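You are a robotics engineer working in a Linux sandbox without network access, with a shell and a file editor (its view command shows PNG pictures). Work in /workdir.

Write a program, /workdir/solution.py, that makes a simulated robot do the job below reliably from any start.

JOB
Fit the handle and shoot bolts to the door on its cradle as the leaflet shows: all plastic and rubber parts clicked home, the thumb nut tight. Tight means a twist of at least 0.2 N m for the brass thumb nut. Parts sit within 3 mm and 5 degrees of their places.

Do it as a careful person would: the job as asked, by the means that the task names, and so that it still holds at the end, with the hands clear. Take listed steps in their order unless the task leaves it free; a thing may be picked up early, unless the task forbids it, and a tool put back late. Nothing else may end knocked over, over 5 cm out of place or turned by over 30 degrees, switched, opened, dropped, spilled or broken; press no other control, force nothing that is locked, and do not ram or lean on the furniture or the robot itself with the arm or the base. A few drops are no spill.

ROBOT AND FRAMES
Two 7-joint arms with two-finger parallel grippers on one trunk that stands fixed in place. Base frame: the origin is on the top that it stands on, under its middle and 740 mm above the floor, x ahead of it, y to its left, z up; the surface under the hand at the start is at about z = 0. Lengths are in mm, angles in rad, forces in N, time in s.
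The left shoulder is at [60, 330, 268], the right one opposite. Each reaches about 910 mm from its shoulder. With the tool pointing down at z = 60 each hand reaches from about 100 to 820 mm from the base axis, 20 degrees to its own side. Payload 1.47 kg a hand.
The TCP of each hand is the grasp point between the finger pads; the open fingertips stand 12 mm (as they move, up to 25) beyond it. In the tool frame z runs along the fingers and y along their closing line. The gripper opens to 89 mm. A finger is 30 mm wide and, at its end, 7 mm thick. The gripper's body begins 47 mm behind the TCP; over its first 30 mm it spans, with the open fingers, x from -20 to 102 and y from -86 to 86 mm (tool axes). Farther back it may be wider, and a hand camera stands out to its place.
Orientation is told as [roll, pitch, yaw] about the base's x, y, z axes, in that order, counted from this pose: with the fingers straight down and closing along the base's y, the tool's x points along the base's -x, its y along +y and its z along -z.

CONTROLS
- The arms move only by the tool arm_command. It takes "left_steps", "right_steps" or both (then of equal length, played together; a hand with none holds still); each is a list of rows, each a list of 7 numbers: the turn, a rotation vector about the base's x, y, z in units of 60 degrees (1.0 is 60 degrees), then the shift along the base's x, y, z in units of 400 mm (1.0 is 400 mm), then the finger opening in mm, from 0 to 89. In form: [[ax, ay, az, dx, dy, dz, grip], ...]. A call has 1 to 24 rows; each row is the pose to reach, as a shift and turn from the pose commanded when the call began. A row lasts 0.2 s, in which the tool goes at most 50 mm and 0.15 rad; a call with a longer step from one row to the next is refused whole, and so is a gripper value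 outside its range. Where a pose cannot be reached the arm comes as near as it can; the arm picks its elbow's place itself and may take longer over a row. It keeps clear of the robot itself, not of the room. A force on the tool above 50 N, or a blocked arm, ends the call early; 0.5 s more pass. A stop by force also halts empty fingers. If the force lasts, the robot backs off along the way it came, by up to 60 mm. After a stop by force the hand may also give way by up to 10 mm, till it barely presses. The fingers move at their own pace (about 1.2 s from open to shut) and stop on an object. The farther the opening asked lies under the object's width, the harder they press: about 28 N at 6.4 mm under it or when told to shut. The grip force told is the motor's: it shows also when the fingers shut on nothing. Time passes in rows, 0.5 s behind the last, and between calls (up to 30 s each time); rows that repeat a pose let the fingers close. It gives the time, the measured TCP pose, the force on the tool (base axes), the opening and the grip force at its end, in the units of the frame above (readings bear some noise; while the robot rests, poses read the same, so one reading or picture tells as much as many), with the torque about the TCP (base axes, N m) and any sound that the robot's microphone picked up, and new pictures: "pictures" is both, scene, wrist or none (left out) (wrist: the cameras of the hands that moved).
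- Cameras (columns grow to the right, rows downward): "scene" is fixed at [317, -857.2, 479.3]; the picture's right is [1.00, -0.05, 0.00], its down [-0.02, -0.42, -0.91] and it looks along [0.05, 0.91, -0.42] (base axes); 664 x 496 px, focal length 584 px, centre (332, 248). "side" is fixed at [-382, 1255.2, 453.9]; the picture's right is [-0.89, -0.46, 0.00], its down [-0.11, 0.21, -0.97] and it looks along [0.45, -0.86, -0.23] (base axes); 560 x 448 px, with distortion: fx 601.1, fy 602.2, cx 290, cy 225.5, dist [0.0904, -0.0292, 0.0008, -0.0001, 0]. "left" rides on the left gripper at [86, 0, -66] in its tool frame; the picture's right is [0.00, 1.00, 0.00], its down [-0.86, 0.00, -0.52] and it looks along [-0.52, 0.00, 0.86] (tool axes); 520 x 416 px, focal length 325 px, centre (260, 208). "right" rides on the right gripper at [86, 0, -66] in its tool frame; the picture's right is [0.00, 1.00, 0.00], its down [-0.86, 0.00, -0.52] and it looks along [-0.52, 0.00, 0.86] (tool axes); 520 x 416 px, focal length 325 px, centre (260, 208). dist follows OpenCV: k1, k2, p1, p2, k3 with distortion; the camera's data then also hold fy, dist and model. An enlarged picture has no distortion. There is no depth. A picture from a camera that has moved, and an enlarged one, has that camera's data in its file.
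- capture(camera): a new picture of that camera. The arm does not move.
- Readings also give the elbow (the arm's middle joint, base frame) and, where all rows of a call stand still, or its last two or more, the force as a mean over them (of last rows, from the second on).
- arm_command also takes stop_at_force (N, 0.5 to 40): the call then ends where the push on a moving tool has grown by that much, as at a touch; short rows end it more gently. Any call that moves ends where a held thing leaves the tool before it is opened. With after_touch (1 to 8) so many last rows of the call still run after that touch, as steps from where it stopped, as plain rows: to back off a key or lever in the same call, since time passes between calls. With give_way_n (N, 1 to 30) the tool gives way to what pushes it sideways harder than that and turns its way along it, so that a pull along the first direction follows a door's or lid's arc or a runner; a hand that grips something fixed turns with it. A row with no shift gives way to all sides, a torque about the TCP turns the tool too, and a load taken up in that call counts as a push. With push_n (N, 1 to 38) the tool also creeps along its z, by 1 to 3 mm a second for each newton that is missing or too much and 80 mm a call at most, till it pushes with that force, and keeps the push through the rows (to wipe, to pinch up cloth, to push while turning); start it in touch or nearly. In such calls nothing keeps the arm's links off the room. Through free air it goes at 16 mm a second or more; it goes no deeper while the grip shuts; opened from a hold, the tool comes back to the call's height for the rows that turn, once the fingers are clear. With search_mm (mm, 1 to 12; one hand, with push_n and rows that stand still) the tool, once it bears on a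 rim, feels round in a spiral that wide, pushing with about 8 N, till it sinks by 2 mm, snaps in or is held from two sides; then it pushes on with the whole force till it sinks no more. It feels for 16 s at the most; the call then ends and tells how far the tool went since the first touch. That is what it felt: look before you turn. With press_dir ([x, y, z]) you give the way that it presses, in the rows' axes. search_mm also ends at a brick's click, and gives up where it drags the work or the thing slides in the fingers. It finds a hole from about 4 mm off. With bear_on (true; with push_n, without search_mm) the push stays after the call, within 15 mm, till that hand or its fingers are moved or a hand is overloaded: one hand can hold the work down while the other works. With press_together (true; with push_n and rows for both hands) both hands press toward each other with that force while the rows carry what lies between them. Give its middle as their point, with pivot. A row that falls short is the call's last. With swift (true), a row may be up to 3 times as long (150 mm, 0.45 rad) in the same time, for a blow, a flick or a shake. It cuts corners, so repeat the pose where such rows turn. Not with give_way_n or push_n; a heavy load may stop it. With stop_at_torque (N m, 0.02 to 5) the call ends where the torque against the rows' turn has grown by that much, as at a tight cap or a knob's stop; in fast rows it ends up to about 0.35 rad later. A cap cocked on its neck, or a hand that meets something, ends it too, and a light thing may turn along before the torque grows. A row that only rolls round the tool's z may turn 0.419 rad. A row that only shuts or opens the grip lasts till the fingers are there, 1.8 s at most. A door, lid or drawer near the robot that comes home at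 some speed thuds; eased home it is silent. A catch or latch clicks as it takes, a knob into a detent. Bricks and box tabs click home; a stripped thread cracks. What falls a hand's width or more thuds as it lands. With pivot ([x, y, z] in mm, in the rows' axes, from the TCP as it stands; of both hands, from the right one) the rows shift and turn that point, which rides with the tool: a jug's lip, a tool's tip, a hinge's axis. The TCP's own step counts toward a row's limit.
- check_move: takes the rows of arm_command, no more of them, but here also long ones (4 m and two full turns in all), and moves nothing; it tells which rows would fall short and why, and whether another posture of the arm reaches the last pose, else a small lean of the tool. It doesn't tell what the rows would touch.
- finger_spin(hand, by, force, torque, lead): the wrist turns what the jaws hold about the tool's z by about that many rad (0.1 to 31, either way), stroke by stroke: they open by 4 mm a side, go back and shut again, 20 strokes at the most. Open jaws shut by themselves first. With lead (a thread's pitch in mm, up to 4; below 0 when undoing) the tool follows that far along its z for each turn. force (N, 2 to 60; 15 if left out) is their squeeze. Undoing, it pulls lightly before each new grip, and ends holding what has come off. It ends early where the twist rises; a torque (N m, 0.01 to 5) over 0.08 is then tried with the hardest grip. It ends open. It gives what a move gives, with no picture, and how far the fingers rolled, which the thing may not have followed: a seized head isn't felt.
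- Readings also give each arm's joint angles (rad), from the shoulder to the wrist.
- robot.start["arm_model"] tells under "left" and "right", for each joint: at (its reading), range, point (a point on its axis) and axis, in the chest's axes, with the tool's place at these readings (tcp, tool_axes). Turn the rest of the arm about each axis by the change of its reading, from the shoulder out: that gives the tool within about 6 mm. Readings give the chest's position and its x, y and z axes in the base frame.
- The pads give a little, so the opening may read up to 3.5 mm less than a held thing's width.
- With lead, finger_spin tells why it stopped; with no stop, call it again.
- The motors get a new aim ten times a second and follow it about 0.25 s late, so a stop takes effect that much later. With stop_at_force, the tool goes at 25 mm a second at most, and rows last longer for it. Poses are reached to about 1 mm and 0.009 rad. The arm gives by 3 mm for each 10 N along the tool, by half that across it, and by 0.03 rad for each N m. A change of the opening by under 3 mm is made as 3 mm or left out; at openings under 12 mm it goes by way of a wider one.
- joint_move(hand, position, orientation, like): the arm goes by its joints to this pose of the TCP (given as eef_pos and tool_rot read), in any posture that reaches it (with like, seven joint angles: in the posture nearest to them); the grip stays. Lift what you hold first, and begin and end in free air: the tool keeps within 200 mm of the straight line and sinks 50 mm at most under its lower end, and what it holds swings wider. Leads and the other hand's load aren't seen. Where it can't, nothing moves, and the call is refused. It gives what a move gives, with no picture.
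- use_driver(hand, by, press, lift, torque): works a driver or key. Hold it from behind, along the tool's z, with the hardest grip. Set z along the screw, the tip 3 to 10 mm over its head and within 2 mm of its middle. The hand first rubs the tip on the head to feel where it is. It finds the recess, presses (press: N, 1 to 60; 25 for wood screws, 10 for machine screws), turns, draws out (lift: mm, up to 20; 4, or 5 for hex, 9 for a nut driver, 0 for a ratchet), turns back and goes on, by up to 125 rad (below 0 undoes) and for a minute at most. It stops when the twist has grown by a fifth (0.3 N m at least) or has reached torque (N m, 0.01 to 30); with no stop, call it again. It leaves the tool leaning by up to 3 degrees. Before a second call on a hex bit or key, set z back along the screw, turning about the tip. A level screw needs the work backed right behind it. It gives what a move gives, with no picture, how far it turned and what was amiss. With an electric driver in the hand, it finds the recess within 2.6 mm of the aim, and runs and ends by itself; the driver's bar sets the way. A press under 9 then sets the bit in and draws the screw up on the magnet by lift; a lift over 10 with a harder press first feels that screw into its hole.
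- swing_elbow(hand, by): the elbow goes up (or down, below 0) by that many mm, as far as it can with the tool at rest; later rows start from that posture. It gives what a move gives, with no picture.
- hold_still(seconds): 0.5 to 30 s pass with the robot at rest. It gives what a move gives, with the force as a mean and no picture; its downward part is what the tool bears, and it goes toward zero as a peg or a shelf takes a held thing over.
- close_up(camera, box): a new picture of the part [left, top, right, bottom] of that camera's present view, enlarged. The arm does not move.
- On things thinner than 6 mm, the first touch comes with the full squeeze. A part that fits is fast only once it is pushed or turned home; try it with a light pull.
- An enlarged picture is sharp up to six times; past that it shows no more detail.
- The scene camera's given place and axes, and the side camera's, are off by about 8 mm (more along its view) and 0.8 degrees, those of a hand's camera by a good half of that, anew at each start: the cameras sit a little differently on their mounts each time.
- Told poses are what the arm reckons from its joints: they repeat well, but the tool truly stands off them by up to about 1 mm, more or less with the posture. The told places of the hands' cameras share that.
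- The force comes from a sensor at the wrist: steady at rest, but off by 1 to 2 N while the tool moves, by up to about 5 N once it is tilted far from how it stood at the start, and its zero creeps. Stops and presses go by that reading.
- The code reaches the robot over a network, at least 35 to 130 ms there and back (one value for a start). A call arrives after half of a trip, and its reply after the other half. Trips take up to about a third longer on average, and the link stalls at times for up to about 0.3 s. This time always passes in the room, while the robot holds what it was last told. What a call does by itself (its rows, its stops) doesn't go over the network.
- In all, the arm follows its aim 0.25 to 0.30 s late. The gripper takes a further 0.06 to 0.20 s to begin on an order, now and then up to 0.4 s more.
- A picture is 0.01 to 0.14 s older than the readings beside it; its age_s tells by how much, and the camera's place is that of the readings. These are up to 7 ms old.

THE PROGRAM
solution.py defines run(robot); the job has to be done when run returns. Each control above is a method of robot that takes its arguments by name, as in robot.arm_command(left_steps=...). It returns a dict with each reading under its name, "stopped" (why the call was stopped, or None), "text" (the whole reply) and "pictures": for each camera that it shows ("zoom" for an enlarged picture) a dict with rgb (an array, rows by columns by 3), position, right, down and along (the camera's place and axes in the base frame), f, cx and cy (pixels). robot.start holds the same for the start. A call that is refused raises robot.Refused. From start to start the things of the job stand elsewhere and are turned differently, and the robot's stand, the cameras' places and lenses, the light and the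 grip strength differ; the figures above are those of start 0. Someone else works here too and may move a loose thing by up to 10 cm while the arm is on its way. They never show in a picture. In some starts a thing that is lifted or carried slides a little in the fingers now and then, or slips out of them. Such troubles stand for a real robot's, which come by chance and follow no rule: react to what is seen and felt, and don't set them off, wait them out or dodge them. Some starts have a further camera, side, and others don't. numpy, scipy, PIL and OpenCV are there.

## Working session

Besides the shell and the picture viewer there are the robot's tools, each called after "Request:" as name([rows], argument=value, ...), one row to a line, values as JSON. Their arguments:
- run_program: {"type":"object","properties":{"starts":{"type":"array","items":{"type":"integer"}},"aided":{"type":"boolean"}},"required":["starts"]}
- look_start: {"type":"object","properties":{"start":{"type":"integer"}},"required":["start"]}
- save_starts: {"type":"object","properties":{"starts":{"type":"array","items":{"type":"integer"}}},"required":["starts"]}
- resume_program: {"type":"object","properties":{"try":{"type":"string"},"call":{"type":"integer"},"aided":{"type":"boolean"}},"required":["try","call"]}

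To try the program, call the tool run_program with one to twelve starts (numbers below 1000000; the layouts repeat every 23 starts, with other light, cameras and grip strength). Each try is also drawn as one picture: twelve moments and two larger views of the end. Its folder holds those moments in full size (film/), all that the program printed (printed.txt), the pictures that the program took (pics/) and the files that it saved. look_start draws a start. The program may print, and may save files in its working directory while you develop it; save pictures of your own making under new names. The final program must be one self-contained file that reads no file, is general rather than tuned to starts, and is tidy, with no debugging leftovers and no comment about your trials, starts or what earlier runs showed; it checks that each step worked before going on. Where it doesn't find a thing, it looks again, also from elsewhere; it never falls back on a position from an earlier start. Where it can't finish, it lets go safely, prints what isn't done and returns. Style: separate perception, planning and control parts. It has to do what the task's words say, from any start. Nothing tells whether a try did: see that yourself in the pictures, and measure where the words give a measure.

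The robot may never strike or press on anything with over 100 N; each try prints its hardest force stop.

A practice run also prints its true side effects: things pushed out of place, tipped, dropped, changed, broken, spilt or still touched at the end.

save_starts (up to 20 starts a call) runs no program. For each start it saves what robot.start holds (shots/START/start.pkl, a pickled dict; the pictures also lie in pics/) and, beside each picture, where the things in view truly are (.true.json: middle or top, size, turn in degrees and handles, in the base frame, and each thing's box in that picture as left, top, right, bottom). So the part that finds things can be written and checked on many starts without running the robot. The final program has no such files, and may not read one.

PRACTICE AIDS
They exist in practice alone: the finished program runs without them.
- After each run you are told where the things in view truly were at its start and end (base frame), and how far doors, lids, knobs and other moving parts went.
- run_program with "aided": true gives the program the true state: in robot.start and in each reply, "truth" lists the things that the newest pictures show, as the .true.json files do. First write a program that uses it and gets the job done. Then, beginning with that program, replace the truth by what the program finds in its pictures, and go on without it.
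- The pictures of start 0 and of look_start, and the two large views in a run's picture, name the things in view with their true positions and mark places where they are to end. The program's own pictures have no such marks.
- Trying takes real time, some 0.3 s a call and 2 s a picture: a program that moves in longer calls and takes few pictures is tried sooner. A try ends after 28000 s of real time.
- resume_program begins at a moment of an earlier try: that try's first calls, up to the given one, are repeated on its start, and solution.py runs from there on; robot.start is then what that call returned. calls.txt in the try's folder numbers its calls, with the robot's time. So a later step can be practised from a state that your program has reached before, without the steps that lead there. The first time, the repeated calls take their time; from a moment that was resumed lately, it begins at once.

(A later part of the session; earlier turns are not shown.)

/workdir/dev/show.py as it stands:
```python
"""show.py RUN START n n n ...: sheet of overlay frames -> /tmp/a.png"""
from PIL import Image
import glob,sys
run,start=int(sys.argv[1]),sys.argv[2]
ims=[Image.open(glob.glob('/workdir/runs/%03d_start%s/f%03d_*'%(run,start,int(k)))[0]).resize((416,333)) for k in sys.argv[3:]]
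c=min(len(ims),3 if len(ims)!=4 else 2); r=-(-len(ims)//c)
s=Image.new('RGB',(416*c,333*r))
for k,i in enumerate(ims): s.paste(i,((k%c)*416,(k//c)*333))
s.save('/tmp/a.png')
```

View /tmp/a.png

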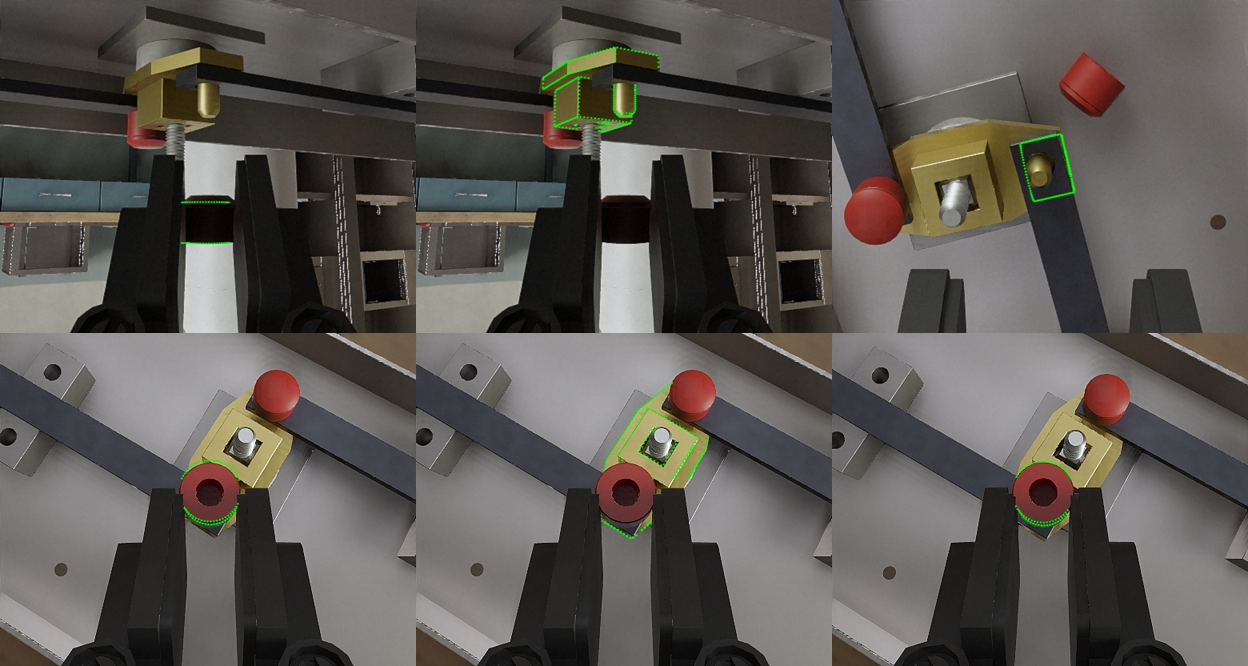

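```bash
cd /workdir && python dev/show.py 43 59 122 124 125 126 127 130 139 140 147 153 154 155; cat src/30_fit.py
```

```text
# ======================================================================================
# Perception
# ======================================================================================

class View:
    """A picture with its camera's pose, and the bodies of the hand that stand in its way."""

    def __init__(self, picture, camera, correction=None, blockers=None):
        self.camera = camera
        axes = np.c_[picture["right"], picture["down"], picture["along"]]
        self.told = pose(Rotation.from_matrix(axes).as_matrix(), picture["position"])
        self.pose = self.told if correction is None else self.told @ correction
        self.f, self.centre = picture["f"], np.array([picture["cx"], picture["cy"]]) - 0.5
        self.rgb = picture["rgb"]
        self.size = np.array(self.rgb.shape[1::-1])
        self.blockers = blockers or Solids()
        self._blurred, self._fields = {}, {}

    @property
    def eye(self):
        return self.pose[:3, 3]

    def project(self, points):
        local = (points - self.eye) @ self.pose[:3, :3]
        return self.centre + self.f * local[..., :2] / np.maximum(local[..., 2:], 1e-3)

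    def rays(self, pixels):
        flat = (np.atleast_2d(pixels) - self.centre) / self.f
        return unit(np.c_[flat, np.ones(len(flat))] @ self.pose[:3, :3].T)

    def on_level(self, pixels, z):
        rays = self.rays(pixels)
        return self.eye + rays * (z - self.eye[2]) / np.minimum(rays[:, 2:], -0.05)

    def covers(self, points, border=3):
        pixels = self.project(points)
        return ((pixels > border) & (pixels < self.size - 1 - border)).all(axis=-1)

    def pixel_size(self, point):
        return max(float((point - self.eye) @ self.pose[:3, 2]), 1.0) / self.f

    def colours(self, points, blur=0.8):
        """The colours at these points in space, from a picture smoothed over so many pixels."""
        level = int(np.clip(round(2 * np.log2(blur / 0.8)), 0, 7))
        if level not in self._blurred:
            self._blurred[level] = cv2.GaussianBlur(self.rgb.astype(np.float32), (0, 0), 0.8 * 2 ** (level / 2))
        pixels = self.project(points).astype(np.float32).reshape(len(points), -1, 2)
        values = cv2.remap(self._blurred[level], pixels, None, cv2.INTER_LINEAR, borderMode=cv2.BORDER_REPLICATE)
        return values.reshape(*points.shape[:-1], 3)

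    def shrunk(self, scale):
        """The picture at a smaller scale, and where the hand leaves it free."""
        size = np.maximum(np.round(self.size * scale).astype(int), 8)
        small = cv2.resize(self.rgb.astype(np.float32), size, interpolation=cv2.INTER_AREA)
        free = np.ones(small.shape[:2], np.uint8)
        for _, corners in self.blockers.bodies:
            outline = np.clip((self.project(corners) + 0.5) * size / self.size - 0.5, -1e4, 1e4)
            cv2.fillConvexPoly(free, cv2.convexHull(np.round(outline).astype(np.int32)), 0)
        return small, cv2.erode(free, np.ones((5, 5)))

    def edge_field(self, scale):
        """For each pixel of the shrunk picture, the edge there as a vector at twice its angle."""
        scale = min(1.12 ** round(np.log(scale) / np.log(1.12)), 1.0)
        if scale not in self._fields:
            small, free = self.shrunk(scale)
            small = cv2.GaussianBlur(small, (0, 0), 0.7)
            slope = cv2.Sobel(small, -1, 1, 0) + 1j * cv2.Sobel(small, -1, 0, 1)
            field = np.square(slope).sum(axis=2) / np.square(8 * (small.mean(axis=2) + 50))
            field *= free / (np.abs(field) + 0.04 ** 2)
            self._fields[scale] = np.dstack([field.real, field.imag]).astype(np.float32)
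        return self._fields[scale]


Fit = namedtuple("Fit", "pose score seen")
Fit.__doc__ = "A pose, the share of the edges in sight that the pictures confirm, and their count."


def edges_in_sight(shape, T, view, others=None):
    """Edge points of a shape at pose T that a view should show, with their tangents."""
    eye = apply(inverse(T), view.eye)
    points, tangents = shape.edges(eye)
    shown = ~shape.solids.hide(points, eye, -0.12)
    points, tangents = apply(T, points[shown]), tangents[shown] @ T[:3, :3].T
    shown = view.covers(points) & (np.abs((tangents * unit(points - view.eye)).sum(axis=1)) < 0.96)
    points, tangents = points[shown], tangents[shown]
    shown = ~view.blockers.hide(points, view.eye, 0.4)
    if others is not None:
        shown &= ~others.hide(points, view.eye, -0.2)
    return points[shown], tangents[shown]


def find_edges(view, points, tangents, reach):
    """Looks across each edge point, within a reach, for the likeliest step in colour.

    Returns the directions looked in, the offsets found and how clear each step is (0 to 1).
    """
    pixel = view.pixel_size(points.mean(axis=0))
    pitch = max(reach / 8, 0.6 * pixel)
    half = max(int(round(reach / pitch)), 2) + 2
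    offsets = np.arange(-half, half + 1) * pitch
    across = unit(np.cross(tangents, points - view.eye))
    along = np.array([-1.0, 0.0, 1.0]) * max(1.3 * pixel, 0.3)
    grid = (points[:, None, None] + offsets[None, :, None, None] * across[:, None, None]
            + along[None, None, :, None] * tangents[:, None, None])
    blur = max(0.8, 0.8 * pitch / pixel)
    colours = view.colours(grid, blur)
    profile = colours.mean(axis=2)
    slope = np.linalg.norm(profile[:, 2:] - profile[:, :-2], axis=2) / (2 * pitch / pixel)
    drift = np.linalg.norm(colours[:, 1:-1, 2] - colours[:, 1:-1, 0], axis=2) / (2 * along[2] / pixel)
    slope = np.maximum(slope - drift, 0) * np.hypot(blur, 1.0) / (profile[:, 1:-1].mean(axis=2) + 50)
    peak = (slope[:, 1:-1] >= slope[:, :-2]) & (slope[:, 1:-1] > slope[:, 2:])
    clarity = slope[:, 1:-1] ** 2 / (slope[:, 1:-1] ** 2 + 0.045 ** 2)
    merit = peak * clarity * slope[:, 1:-1] ** 0.3 * np.exp(-(offsets[2:-2] / offsets[-3]) ** 2)
    rows, best = np.arange(len(points)), merit.argmax(axis=1)
    before, top, after = (slope[rows, best + k] for k in range(3))
    between = np.clip(0.5 * (before - after) / np.minimum(before - 2 * top + after, -1e-9), -0.5, 0.5)
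    return across, offsets[2:-2][best] + between * pitch, (peak * clarity)[rows, best]


def fit(shape, T, views, slack, reaches=(3.0, 1.5, 0.8, 0.4), others=None, frame=None):
    """Moves a shape from pose T till its edges lie on those in the pictures.

    slack tells how far the pose may be off T: three turns, then three shifts, about and along
    the axes of a frame (if left out, those of the base frame, laid through the shape's origin).
    """
    start = frame = pose(position=T[:3, 3]) if frame is None else frame
    basis = np.kron(np.eye(2), start[:3, :3])
    prior = basis @ np.diag(1 / np.square(slack)) @ basis.T
    within, score, seen = inverse(frame) @ T, 0.0, 0
    for reach in np.repeat(reaches, 2):
        found = []
        for view in views:
            points, tangents = edges_in_sight(shape, T, view, others)
            if len(points):
                floor = max(0.12, 0.6 * view.pixel_size(T[:3, 3]))
                found.append((points, *find_edges(view, points, tangents, reach), np.full(len(points), floor)))
        if sum(len(f[0]) for f in found) < 8:
            return Fit(T, 0.0, 0)
        points, across, offsets, clarity, floor = (np.concatenate(column) for column in zip(*found))
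        jacobian = np.c_[np.cross(points - frame[:3, 3], across), across]
        drift, step = difference(frame, start), np.zeros(6)
        for share in (1.0, 0.6, 0.4, 0.3):
            scale = np.maximum(share * reach, floor)
            weights = clarity / (1 + ((offsets - jacobian @ step) / scale) ** 2) ** 2 / (2 * scale) ** 2
            weights *= min(1.0, 60 / len(points))  # the errors along an edge don't average out
            step = np.linalg.solve(jacobian.T @ (weights[:, None] * jacobian) + prior,
                                   jacobian.T @ (weights * offsets) - prior @ drift)
        frame = moved(frame, step)
        T = frame @ within
        misses = (offsets - jacobian @ step) / np.maximum(2 * floor, 0.35)
        score, seen = float(np.mean(clarity * np.exp(-misses ** 2))), len(points)
    return Fit(T, score, seen)


def grid(centre, half_x, half_y, cell):
    """Level points around a centre."""
    xs, ys = (np.arange(-round(half / cell), round(half / cell) + 1) * cell for half in (half_x, half_y))
    return np.stack(np.meshgrid(xs, ys, [0.0]), axis=-1).reshape(-1, 3) + centre


def search(shape, guesses, view, shifts, cell, count):
    """Tries a shape at each guessed pose with each shift; gives the poses that match a view best."""
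    field = view.edge_field(view.pixel_size(guesses[0][:3, 3] + shifts.mean(axis=0)) / cell)
    scale = np.array(field.shape[1::-1]) / view.size
    lens = np.c_[np.r_[np.diag(view.f * scale), [(0, 0)]], np.r_[(view.centre + 0.5) * scale - 0.5, 1]]
    lens = lens @ view.pose[:3, :3].T
    batches = np.array_split((shifts @ lens.T).astype(np.float32), len(shifts) // 600 + 1)
    matches = []
    for T in guesses:
        eye = apply(inverse(T), view.eye)
        points, tangents = shape.edges(eye)
        chosen = np.linspace(0, len(points) - 1, min(len(points), 200)).astype(int)
        chosen = chosen[~shape.solids.hide(points[chosen], eye, -0.12)]
        points, tangents = apply(T, points[chosen]), tangents[chosen] @ T[:3, :3].T
        along = (view.project(points + tangents) - view.project(points)) @ (1, 1j)
        weights = -along ** 2 / (np.abs(along) + 1e-6) / np.abs(along).sum()
        weights = np.c_[weights.real, weights.imag].ravel().astype(np.float32)
        seen, scores = (lens @ (points - view.eye).T).astype(np.float32), []
        for batch in batches:
            u, v, w = (seen[k] + batch[:, k:k + 1] for k in range(3))
            scores.append(cv2.remap(field, u / w, v / w, cv2.INTER_NEAREST).reshape(len(batch), -1) @ weights)
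        scores = np.concatenate(scores)
        for _ in range(min(count, 3)):
            best = scores.argmax()
            matches.append((scores[best], shifted(T, shifts[best])))
            good = np.flatnonzero(scores > 0.3 * scores[best])
            scores[good[np.abs(shifts[good] - shifts[best]).max(axis=1) < 8 * cell]] = -1
    corners, distinct = shape.solids.corners[::5], []
    for score, T in sorted(matches, key=lambda match: -match[0]):
        if score < 0 or len(distinct) == count:
            break
        if all(np.abs(apply(T, corners) - apply(other, corners)).max() > 5 * cell for other in distinct):
            distinct.append(T)
    return distinct


def mount_from(sightings):
    """How a camera truly sits on its hand, from (view, pose) sightings of a thing flat on the bench.

    Gives the thing's pose as well, and by how many mm the sightings disagree.
    """
    def misfits(p):
        correction, thing = pose(turn(p[:3]), p[3:6]), at(p[6], p[7], 0, p[8])
        errors = [difference(view.told @ correction @ inverse(view.pose) @ T, thing) for view, T in sightings]
        return np.r_[np.ravel(np.array(errors) / (0.004, 0.004, 0.002, 0.5, 0.5, 0.7)), p[:3] / 0.01, p[3:6] / 8]

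    T = sightings[0][1]
    solution = least_squares(misfits, np.r_[np.zeros(6), T[:2, 3], yaw_of(T)], loss="soft_l1", x_scale="jac")
    p, spread = solution.x, np.abs(solution.fun[:-6].reshape(-1, 6)[:, 3:]).max() * 0.6
    return pose(turn(p[:3]), p[3:6]), at(*p[6:8], 0, p[8]), spread


def mount_correction(sightings):
    """The same from sightings of the door, which is fitted anew in each view from where they all put it."""
    views = [view for view, _ in sightings]
    for reaches in ((3, 1.5, 0.8), *[(2, 1, 0.6)] * 3):
        correction, door, _ = mount_from(sightings)
        for view in views:
            view.pose = view.told @ correction
        fits = [fit(DOOR, door, [view], (0.006, 0.006, 0.006, 1.5, 1.5, 1.5), reaches) for view in views]
        sightings = [(view, found.pose) for view, found in zip(views, fits)]
    correction, door, spread = mount_from(sightings)
    return correction, door, spread if sorted(found.score for found in fits)[-3] > 0.42 else np.inf
```

View /tmp/a.png

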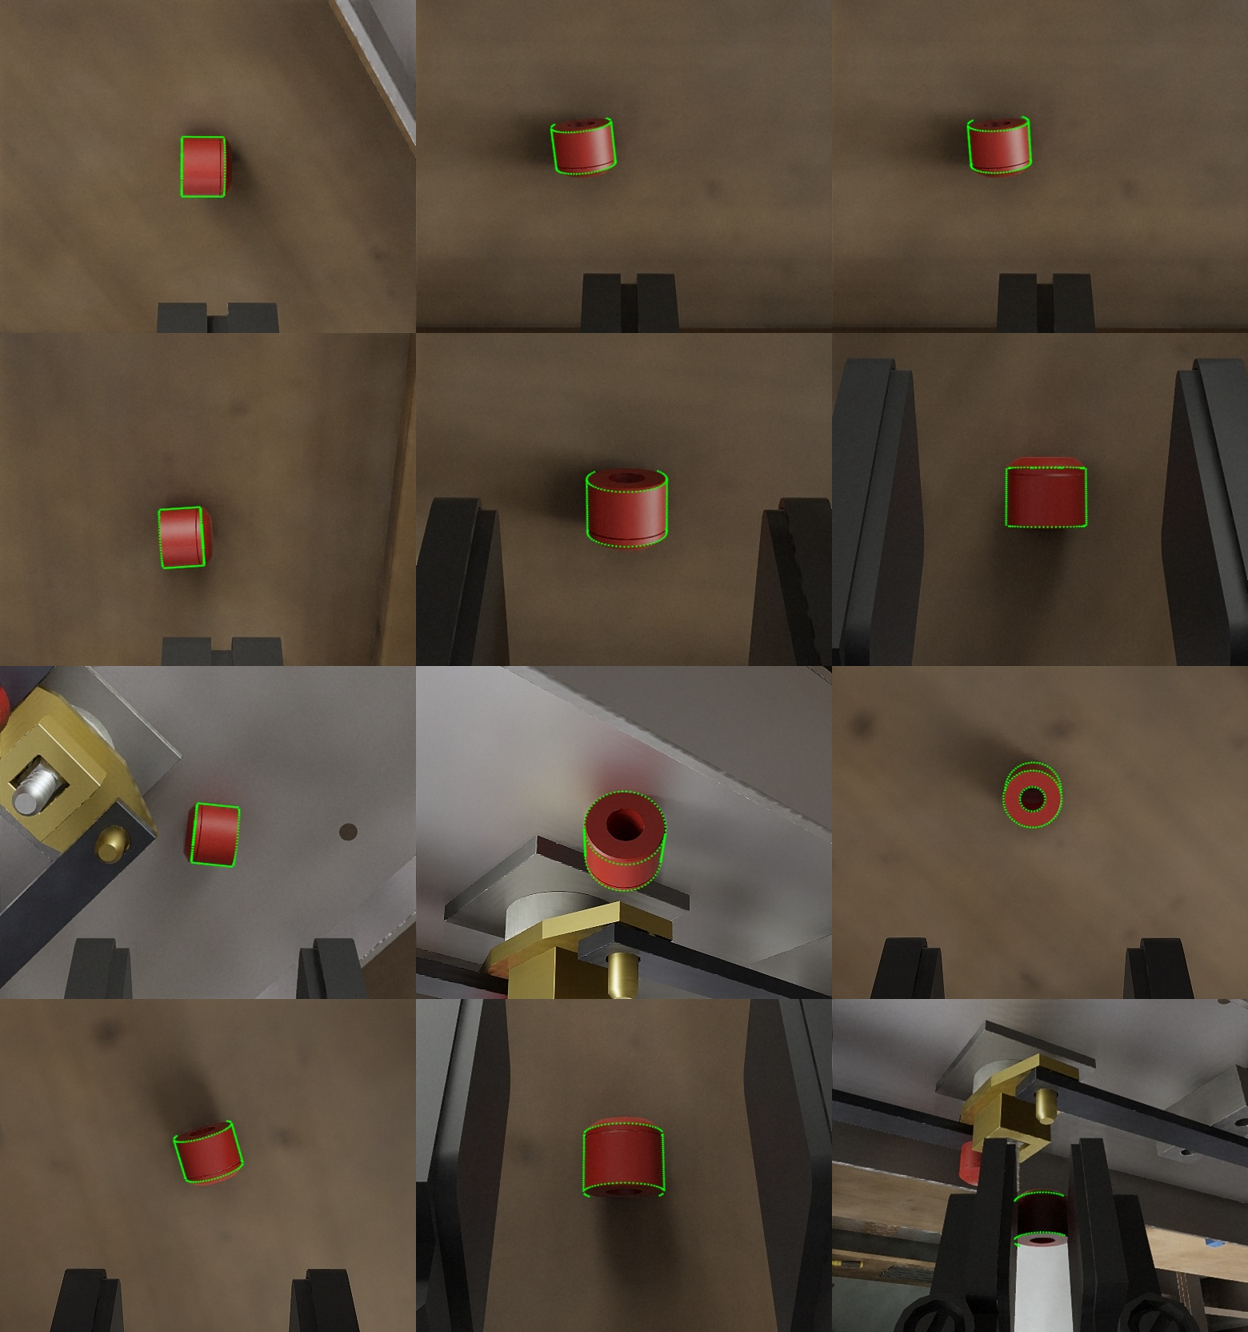

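```bash
cd /workdir && cat src/35_bench.py
```

```text
FLAT = (0.001, 0.001, 0.05, 6, 6, 0.5)
RESTING = (0.015, 0.015, 0.2, 3, 3, 0.2)
FREE = (0.3, 0.3, 0.3, 4, 4, 4)
SQUARE = (-0.05, 0, 0.05)


def tones(colours):
    """Redness, yellowness and lightness, on scales that don't depend on the exposure."""
    red, green, blue = np.moveaxis(np.log(colours + 5.0), -1, 0)
    return np.stack([red - green, green - blue, np.log(colours.mean(axis=-1) + 5)], axis=-1)


def outline_share(kind, T, view, others=None):
    """The share of a part's outline along which a view shows its colour inside and another outside."""
    points, tangents = edges_in_sight(kind.shape, T, view, others)
    step = unit(np.cross(tangents, points - view.eye)) * max(1.0, 2.3 * view.pixel_size(T[:3, 3]))
    body = kind.shape.solids.placed(T)
    ahead, behind = (body.hide(2 * (points + k * step) - view.eye, view.eye) for k in (1, -1))
    rim = ahead != behind
    if rim.sum() < 6:
        return 0.0
    inward = np.where(ahead[rim, None], step[rim], -step[rim])
    inside, outside = (tones(view.colours(points[rim] + k * inward)) for k in (1, -1))
    distinct = np.linalg.norm(inside - outside, axis=1) > 0.13
    inside[:, 2] -= outside[:, 2]
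    return float(np.mean(distinct & np.all((inside > kind.colour.low) & (inside < kind.colour.high), axis=1)))


def blobs(kind, view, count):
    """Pixels where something of a part's size and colour stands out from its ground, the clearest first."""
    cell = kind.radius / 6
    small, free = view.shrunk(min(view.pixel_size(view.on_level(view.size / 2, 10)[0]) / cell, 1.0))
    ground = cv2.medianBlur(np.clip(small, 0, 255).astype(np.uint8), 25)
    tone = tones(cv2.GaussianBlur(small, (0, 0), 1.6))
    tone[..., 2] -= tones(ground)[..., 2]
    fits = np.all((tone > np.subtract(kind.colour.low, 0.08)) & (tone < np.add(kind.colour.high, 0.08)), axis=2)
    tone[..., :2] -= tones(ground)[..., :2]
    response = np.maximum(tone @ kind.colour.contrast, 0).astype(np.float32) * fits
    response = (cv2.GaussianBlur(response, (0, 0), 2.0) - cv2.GaussianBlur(response, (0, 0), 6.0)) * free
    rows, columns = np.nonzero((response > 0.07) & (response == cv2.dilate(response, np.ones((9, 9)))))
    order = np.argsort(-response[rows, columns])[:count]
    return (np.c_[columns, rows][order] + 0.5) * view.size / small.shape[1::-1] - 0.5


def best_fit(shape, poses, views, slack, reaches, others=None):
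    fits = [fit(shape, T, views, slack, reaches, others) for T in poses]
    return max(fits, key=lambda f: f.score * f.seen / (f.seen + 25), default=Fit(np.eye(4), 0.0, 0))


def with_ends_matched(bolt, views, slack, others):
    """A shoot bolt's fit, slid along its length or turned end for end till the views show its eye and its tip."""
    poses = [bolt.pose @ end @ at(x) for end in (at(), at(2 * BOLT.middle[0], yaw=PI)) for x in range(-16, 17, 4)]
    ends = best_fit(BOLT_ENDS, poses, views, (0.002, 0.002, 0.002, 1.5, 1.5, 0.5), (2.5, 1.2, 0.5), others)
    found = fit(BOLT.shape, ends.pose, views, slack, (1.2, 0.5), others)
    return found._replace(score=(found.score + ends.score) / 2)


def likeliest(kind, poses, views, slack, reaches, others):
    """Of the fits of a part that begin at some poses, the one that edges, colour and room bear out best."""
    def weight(found):
        share = np.mean([outline_share(kind, found.pose, view, others) for view in views])
        points = apply(found.pose, kind.shape.points)
        sunk = np.mean((others.clearance(points) < -1.5) | (points[:, 2] < -3.5))
        shown = found.seen / (found.seen + 2 * kind.radius * len(views))
        return found.score * (0.6 + share) * shown * max(1 - 5 * sunk, 0.6)

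    fits = [fit(kind.shape, T, views, slack, reaches, others) for T in poses]
    if kind is BOLT:
        fits = [with_ends_matched(found, views, slack, others) for found in sorted(fits, key=weight)[-4:]]
    return max(fits, key=weight)


def find_flat(shape, views, centre, half_x, half_y, yaws, others=None, cell=3.0):
    """Looks in a region of the bench for a thing that stands flat."""
    poses = []
    for view in views:
        shifts = grid((0, 0, 0), half_x, half_y, cell)
        shifts = shifts[view.covers(shifts + centre, -100)]
        if len(shifts):
            poses += search(shape, [at(*centre, yaw) for yaw in yaws], view, shifts, cell, 2)
    return best_fit(shape, poses, views, FLAT, (2 * cell, cell, 1.5, 0.8), others)


def find_door(view, centre, half_x, half_y):
    """Looks for the door around a point, allowing for a camera that sits off its told place."""
    guesses = [at(*centre, yaw) for yaw in np.arange(-4, 5) * 0.05]
    poses = search(DOOR, guesses, view, grid((0, 0, 0), half_x, half_y, 4.0), 4.0, 2)
    return best_fit(DOOR, poses, [view], (0.03, 0.03, 0.05, 8, 8, 15), (8, 5, 3, 1.5, 0.8))


def find_fallen_door(views, centre, others):
    """Looks around a point for the door, lying at any slant on the bench or the cradle."""
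    guesses, corners = [], DOOR.solids.corners
    for yaw, roll, pitch in itertools.product(np.arange(-4, 5) * 0.06, np.arange(-4, 5) * 0.25, np.arange(-2, 3) * 0.1):
        R = turn(yaw * Z) @ turn(pitch * X) @ turn(roll * Y)
        guesses += [pose(R, (*centre[:2], foot - (corners @ R[2]).min())) for foot in (0, 20, 40, 60)]
    poses = [T for view in views[-2:] for T in search(DOOR, guesses, view, grid((0, 0, 0), 96, 72, 6.0), 6.0, 6)]
    return best_fit(DOOR, poses, views, (0.2, 0.2, 0.1, 10, 10, 20), (12, 8, 5, 3, 1.5, 0.8), others)


def door_misfit(T, seat):
    """How far any point of the door is from its place, along any axis."""
    return np.abs(apply(T, DOOR.points) - apply(seat, DOOR.points)).max()


def door_is_seated(T, seat):
    """Whether the door lies flat between the cradle's tabs. On one of them, an end of it would stand high."""
    return door_misfit(T, seat) < 7 and (apply(T, DOOR.points) - apply(seat, DOOR.points))[:, 2].max() < 4


def guesses_at(kind, rests, view, pixel, ground):
    """Poses of a part whose middle shows at a pixel, for each way to lie on the ground."""
    step = min(0.26, 5 / kind.radius)
    placed = [(T, view.on_level(pixel, ground + apply(T, kind.middle)[2])[0]) for T in rests]
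    return [shifted(spun, (x, y, ground)) for T, (x, y, _) in placed for spun in kind.spun(T, step)]


def merit(kind, T, views, others):
    """How well the views that show a place bear out a part there, by its edges and by its colour."""
    marks, others = [(0.0, 1e-3)], others.near(apply(T, kind.middle), kind.radius + 100)
    for view in views:
        if view.covers(apply(T, kind.middle)):
            poses = search(kind.shape, [T], view, grid((0, 0, 0), 7, 7, 1.0), 1.0, 1)
            found = best_fit(kind.shape, poses, [view], RESTING, (1.5,), others)
            share = outline_share(kind, found.pose, view, others)
            marks.append((found.score * share * min(found.seen / 70, 1), found.seen))
    marks, weights = np.transpose(marks)
    return float(np.average(marks, weights=weights))


def pose_from_one(kind, hint, view, others):
    """The pose of a part that lies in a usual way near a hinted pose, from a close view."""
    cell, poses = max(kind.radius / 40, 0.7), [hint]
    pixel, shifts = view.project(apply(hint, kind.middle)), grid((0, 0, 0), 18 * cell, 18 * cell, cell)
    levels, counts = np.unique(others.level_under(apply(hint, kind.shape.points) + 8 * Z).round(), return_counts=True)
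    for ground in levels[np.argsort(-counts)[:3]]:
        poses += search(kind.shape, guesses_at(kind, kind.rests, view, pixel, ground), view, shifts, cell, 3)
    return likeliest(kind, poses, [view], RESTING, (3, 1.5, 0.8, 0.4), others)


def pose_from_two(kind, hints, views, others):
    """The pose of a part that lies in any way near the first of some hinted poses, from two close views."""
    point, cell = apply(hints[0], kind.middle), max(kind.radius / 30, 0.7)
    tilts = np.radians({BOLT: (0, 6, 12, 20), WASHER: (0, 15, 30, 45)}.get(kind, np.arange(0, 181, 22.5)))
    rests = [kind.lying(tilt, azimuth) for tilt in tilts for azimuth in (
        np.arange(0, 2 * PI / kind.folds, 0.45 / max(np.sin(tilt), 0.05)) if kind.folds else [PI / 2])]
    guesses = [shifted(T, point - apply(T, kind.middle))
               for rest in rests for T in kind.spun(rest, min(0.26, 7 / kind.radius))]
    poses = list(hints)
    for first, second in (views, views[::-1]):
        ray = unit(point - first.eye)
        along = (np.arange(-25, 26)[:, None, None] * cell * ray + grid((0, 0, 0), cell, cell, cell)).reshape(-1, 3)
        for T in search(kind.shape, guesses, first, grid((0, 0, 0), 12 * cell, 12 * cell, cell), cell, 6):
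            poses += search(kind.shape, [T], second, along, cell, 1)
    return likeliest(kind, poses, views, FREE, (4 * cell, 2.5 * cell, 1.5 * cell, 0.5), others)


def pose_in_hand(kind, T, tool, view):
    """The pose of a held part that was gripped at T, but may have slid between the fingers.

    One view hardly tells how far off the part is, so a slide is taken to go down and out of the fingers.
    """
    closing, ray = tool[:3, 1], T[:3, 3] - view.eye
    ray = unit(ray - (ray @ closing) * closing)
    pads = pose(np.c_[np.cross(closing, ray), closing, ray], apply(tool, (0, 0, 18)))
    fall = unit(tool[:3, 2] - Z) @ pads[:3, :3]

    def slide(distance_seen):
        """The shift, in the axes of the pads, that shows as so long across the view."""
        beyond = max(distance_seen * np.sign(fall[0]) - 1.3, 0)
        return np.array([distance_seen, 0, beyond * fall[2] / max(abs(fall[0]), 0.5)])

    def settle(guess, turning):
        found = fit(kind.shape, guess, [view], (0.015, turning, 0.015, 1.5, 1, 1.2), (2.5, 1.2, 0.5),
                    frame=pose(pads[:3, :3], (guess @ inverse(T) @ pads)[:3, 3]))
        shift = (inverse(pads) @ found.pose @ inverse(T) @ pads)[:3, 3]
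        return found._replace(pose=shifted(found.pose, (slide(shift[0])[2] - shift[2]) * ray))

    def weight(found):
        way = distance(found.pose @ inverse(T) @ pads, pads)
        share = outline_share(kind, found.pose, view)
        return found.score * np.sqrt(found.seen) * (0.6 + share) / (1 + (way / 25) ** 2)

    firm = settle(T, 0.008)
    if firm.score > 0.55 and kind.misfit(firm.pose, T) < 1.8:
        return firm
    guesses = [pads @ pose(turn(a * Y), aside * Y) @ inverse(pads) @ T
               for a in np.arange(-8, 9) * 0.08 for aside in (-1.2, 0, 1.2)]
    shifts = np.array([slide(way) for way in np.arange(-14, 15) * 0.7]) @ pads[:3, :3].T
    slid = max((settle(guess, 0.1) for guess in [firm.pose] + search(kind.shape, guesses, view, shifts, 0.7, 5)),
               key=weight)
    return slid if weight(slid) > 1.2 * weight(firm) else firm


def seat_as_seen(seat, anchor, views, others):
    """A seat, shifted to where the views show the thing that it belongs to."""
    def shift(found):
        return (found.pose @ inverse(anchor.pose) @ seat - seat)[:3, 3] * (1, 1, 0)

    slack = (0.002, 0.002, 0.01 if anchor.kind is None else 0.03, 1.5, 1.5, 0.3)
    fits = [fit(anchor.shape, shifted(anchor.pose, aside), views, slack, (2, 1, 0.4), others)
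            for aside in grid((0, 0, 0), 2.4, 2.4, 2.4)]
    found = max(fits, key=lambda f: f.score * f.seen / (f.seen + 25) / (1 + (np.linalg.norm(shift(f)) / 5) ** 2))
    trusted = found.score > 0.3 and found.seen > 20 and np.linalg.norm(shift(found)) < 6
    return shifted(seat, shift(found)) if trusted else seat


class Thing:
    """A shape at a pose. A part has a kind, and is loose till it is fitted."""

    def __init__(self, shape, T, kind=None, score=1.0):
        self.shape, self.pose, self.kind, self.score = shape, T, kind, score
        self.loose = kind is not None
        self.views = []  # close views that show the part where it is now
        self.failures = 0

    @property
    def middle(self):
        return apply(self.pose, self.kind.middle if self.kind else (0, 0, 0))

    @property
    def solids(self):
        return self.shape.solids.placed(self.pose)


def lies_over(thing, part):
    """Whether a part lies on the cradle or in the door, as the thing may be, or close to where the door is held."""
    return bool(np.all(np.abs(apply(inverse(thing.pose), part.middle)[:2]) < (76, 196)))


class Bench:
    """What is known of the things on the bench."""

    def __init__(self):
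        self.clear()

    def clear(self):
        self.things, self.dismissed = [], []
        self.door = self.cradle = self.board = None
        self.foreign = robot_room() + unexplored_room()

    def add(self, *arguments):
        self.things.append(Thing(*arguments))
        return self.things[-1]

    def fitted(self, kind):
        return [t for t in self.things if t.kind is kind and not t.loose]

    def sightings(self, kind):
        """The loose parts of a kind that may be there, the surest first."""
        return sorted((t for t in self.things if t.kind is kind and t.loose), key=lambda t: -t.score)

    def loose(self, kinds=KINDS):
        """The surest sightings, as many of each kind as are still to be fitted."""
        return [t for kind in kinds for t in self.sightings(kind)[:kind.count - len(self.fitted(kind))]]

    def solids(self, without=(), loose=True):
        things = [t for t in self.things if not t.loose] + (self.loose() if loose else [])
        return Solids(body for t in things if t not in without for body in t.solids.bodies) + self.foreign

    def in_work_place(self, points):
        """Which points lie on this job's stretch of the bench, clear of the things that aren't part of it."""
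        offsets = points[:, 1] - self.cradle.pose[1, 3]
        clear = self.foreign.clearance(points * (1, 1, 0) + 10 * Z) > 4
        return clear & (offsets > -610) & (offsets < 520) & (points[:, 0] > -40)

    def dismiss(self, part):
        self.things.remove(part)
        self.dismissed.append(part)

    def _rivals(self, kind, middle):
        """The sightings that can't be true if a part of this kind has its middle there."""
        return [t for t in self.things if t.kind and (t.kind is kind or max(kind.radius, t.kind.radius) < 35)
                and np.linalg.norm(t.middle - middle) < 0.6 * min(kind.radius + t.kind.radius, 50)]

    def drop_doubles(self, part):
        doubles = [t for t in self._rivals(part.kind, part.middle) if t.loose and t.score < 0.5]
        doubles += [t for t in self.sightings(part.kind) if np.linalg.norm(t.middle - part.middle) < 8]
        self.things = [t for t in self.things if t is part or t not in doubles]

    def _on_mark(self, point):
        """Whether a label or a hole lies there that can pass for a part."""
        marks = [apply(self.cradle.pose, (59, y, 0)) for y in range(-24, 25, 12)]
        marks += [apply(self.door.pose, (SPINDLE_X, 0, 0)), apply(self.board.pose, (30, 54, 0))]
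        return any(np.linalg.norm((mark - point)[:2]) < 13 for mark in marks)

    def note(self, kind, T, views, others):
        """Takes a sighting of a part, unless something surer is known to be there."""
        middle = apply(T, kind.middle)
        usual = abs(T[2, 2] - kind.rests[0][2, 2]) < 0.2
        doubts = sum(t.kind is kind and np.linalg.norm(t.middle - middle) < 15 for t in self.dismissed)
        score = merit(kind, T, views, others) * (1.0 if usual else 0.75) * 0.5 ** (doubts + self._on_mark(middle))
        rivals = self._rivals(kind, middle)
        if score > 0.17 and all(t.loose and t.score < score for t in rivals):
            self.things = [t for t in self.things if t not in rivals]
            self.add(kind.shape, T, kind, score)

    def find_neighbours(self, views):
        """Finds the things around the cradle that are not part of the job."""
        x, y, _ = self.cradle.pose[:3, 3]
        self.foreign = robot_room() + next_bench_room().placed(at(y=y))
        for centre, half_y in (((570, y - 40, 0), 200), ((540, y + 800, 0), 250)):
            found = find_flat(LEAFLET, views, centre, 90, half_y, np.arange(-3, 4) * 0.04, cell=4.0)
            self.foreign += LEAFLET.solids.placed(found.pose if found.score > 0.3 else at(530, centre[1]))
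        found = find_flat(OTHER_KIT, views, (x + 30, y + 600, 0), 120, 170, SQUARE)
        if found.score > 0.35:
            self.foreign += other_kit_room().placed(found.pose)

    def _blob_poses(self, kind, view, fixed):
        """Poses of a small part that may explain the spots of its colour in a view."""
        raised, tried = fixed.placed(at(z=6)), 0
        for pixel in blobs(kind, view, 60):
            point = raised.first_hit(view.on_level(pixel, 6), view.eye)
            known = [t for t in self.things if t.kind and t.score > 0.55
                     and np.linalg.norm(view.project(t.middle) - pixel) * view.pixel_size(t.middle) < 11]
            if known or not self.in_work_place(point)[0] or tried >= kind.count + 7:
                continue
            tried, cell = tried + 1, max(view.pixel_size(point[0]), 0.9)
            near = fixed.near(point[0], 110)
            guesses = guesses_at(kind, kind.rests, view, pixel, near.level_under(point[0]))
            poses = search(kind.shape, guesses, view, grid((0, 0, 0), kind.radius / 2, kind.radius / 2, cell), cell, 3)
            yield best_fit(kind.shape, poses, [view], RESTING, (2.5, 1.2), near)

    def _edge_poses(self, kind, view, fixed, levels, rests):
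        """Poses of a part that match the edges anywhere in a view."""
        cell = float(np.clip(kind.radius / 10, 1.2, 3.0))
        corners = view.on_level(view.size * np.array([(0.5, 0.5), (0, 0), (1, 1)]), 0)
        half = min(np.linalg.norm(corners[1:] - corners[0], axis=1).max(), 450)
        coarse = grid(corners[0], half, half, 5 * cell)
        coarse = coarse[self.in_work_place(coarse)]
        ground = fixed.level_under(coarse + 90 * Z)
        for level in levels:
            shifts = coarse[(np.abs(ground - level) < 13) & view.covers(coarse + level * Z, 5)] - corners[0]
            shifts = (shifts[:, None] + grid((0, 0, 0), 2 * cell, 2 * cell, cell)).reshape(-1, 3)
            guesses = [shifted(T, corners[0] + level * Z)
                       for rest in rests for T in kind.spun(rest, 2 * cell / kind.radius)]
            for T in search(kind.shape, guesses, view, shifts, cell, 2 * kind.count + 2) if len(shifts) else ():
                yield fit(kind.shape, T, [view], (0.02, 0.02, 0.1, 6, 6, 0.5), (2 * cell, cell, 1.2), fixed)

    def scan(self, views, kinds, thorough=False):
        """Notes the loose parts of these kinds that the views show."""
        fixed = self.solids(loose=False)
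        for rack in [t for t in self.things if t.shape is RACK and BOLT in kinds]:
            for y in RACK_ROWS:
                poses = [rack.pose @ at(0, y, RACK_TOP, yaw) @ at(-BOLT.middle[0]) for yaw in (0, PI)]
                self.note(BOLT, best_fit(BOLT.shape, poses, views, FLAT, (5, 3, 1.5, 0.8)).pose, views, fixed)
        for kind, view in itertools.product(kinds, views):
            wanting = len([t for t in self.loose([kind]) if t.score > 0.4]) + len(self.fitted(kind)) < kind.count
            fits = [self._blob_poses(kind, view, fixed)] if kind in SMALL_KINDS else []
            if wanting and thorough:
                levels = (0, RACK_TOP, CRADLE_TOP + 20) if kind is BOLT else (0, BOARD_TOP, CRADLE_TOP + 2)
                fits.append(self._edge_poses(kind, view, fixed, levels, kind.rests))
            elif wanting and not fits:
                fits.append(self._edge_poses(kind, view, fixed, (RACK_TOP if kind is BOLT else 0,), kind.rests[:1]))
            for found in itertools.chain(*fits):
                if found.score > 0.3 and found.seen > 25:
                    self.note(kind, found.pose, views, fixed)
```

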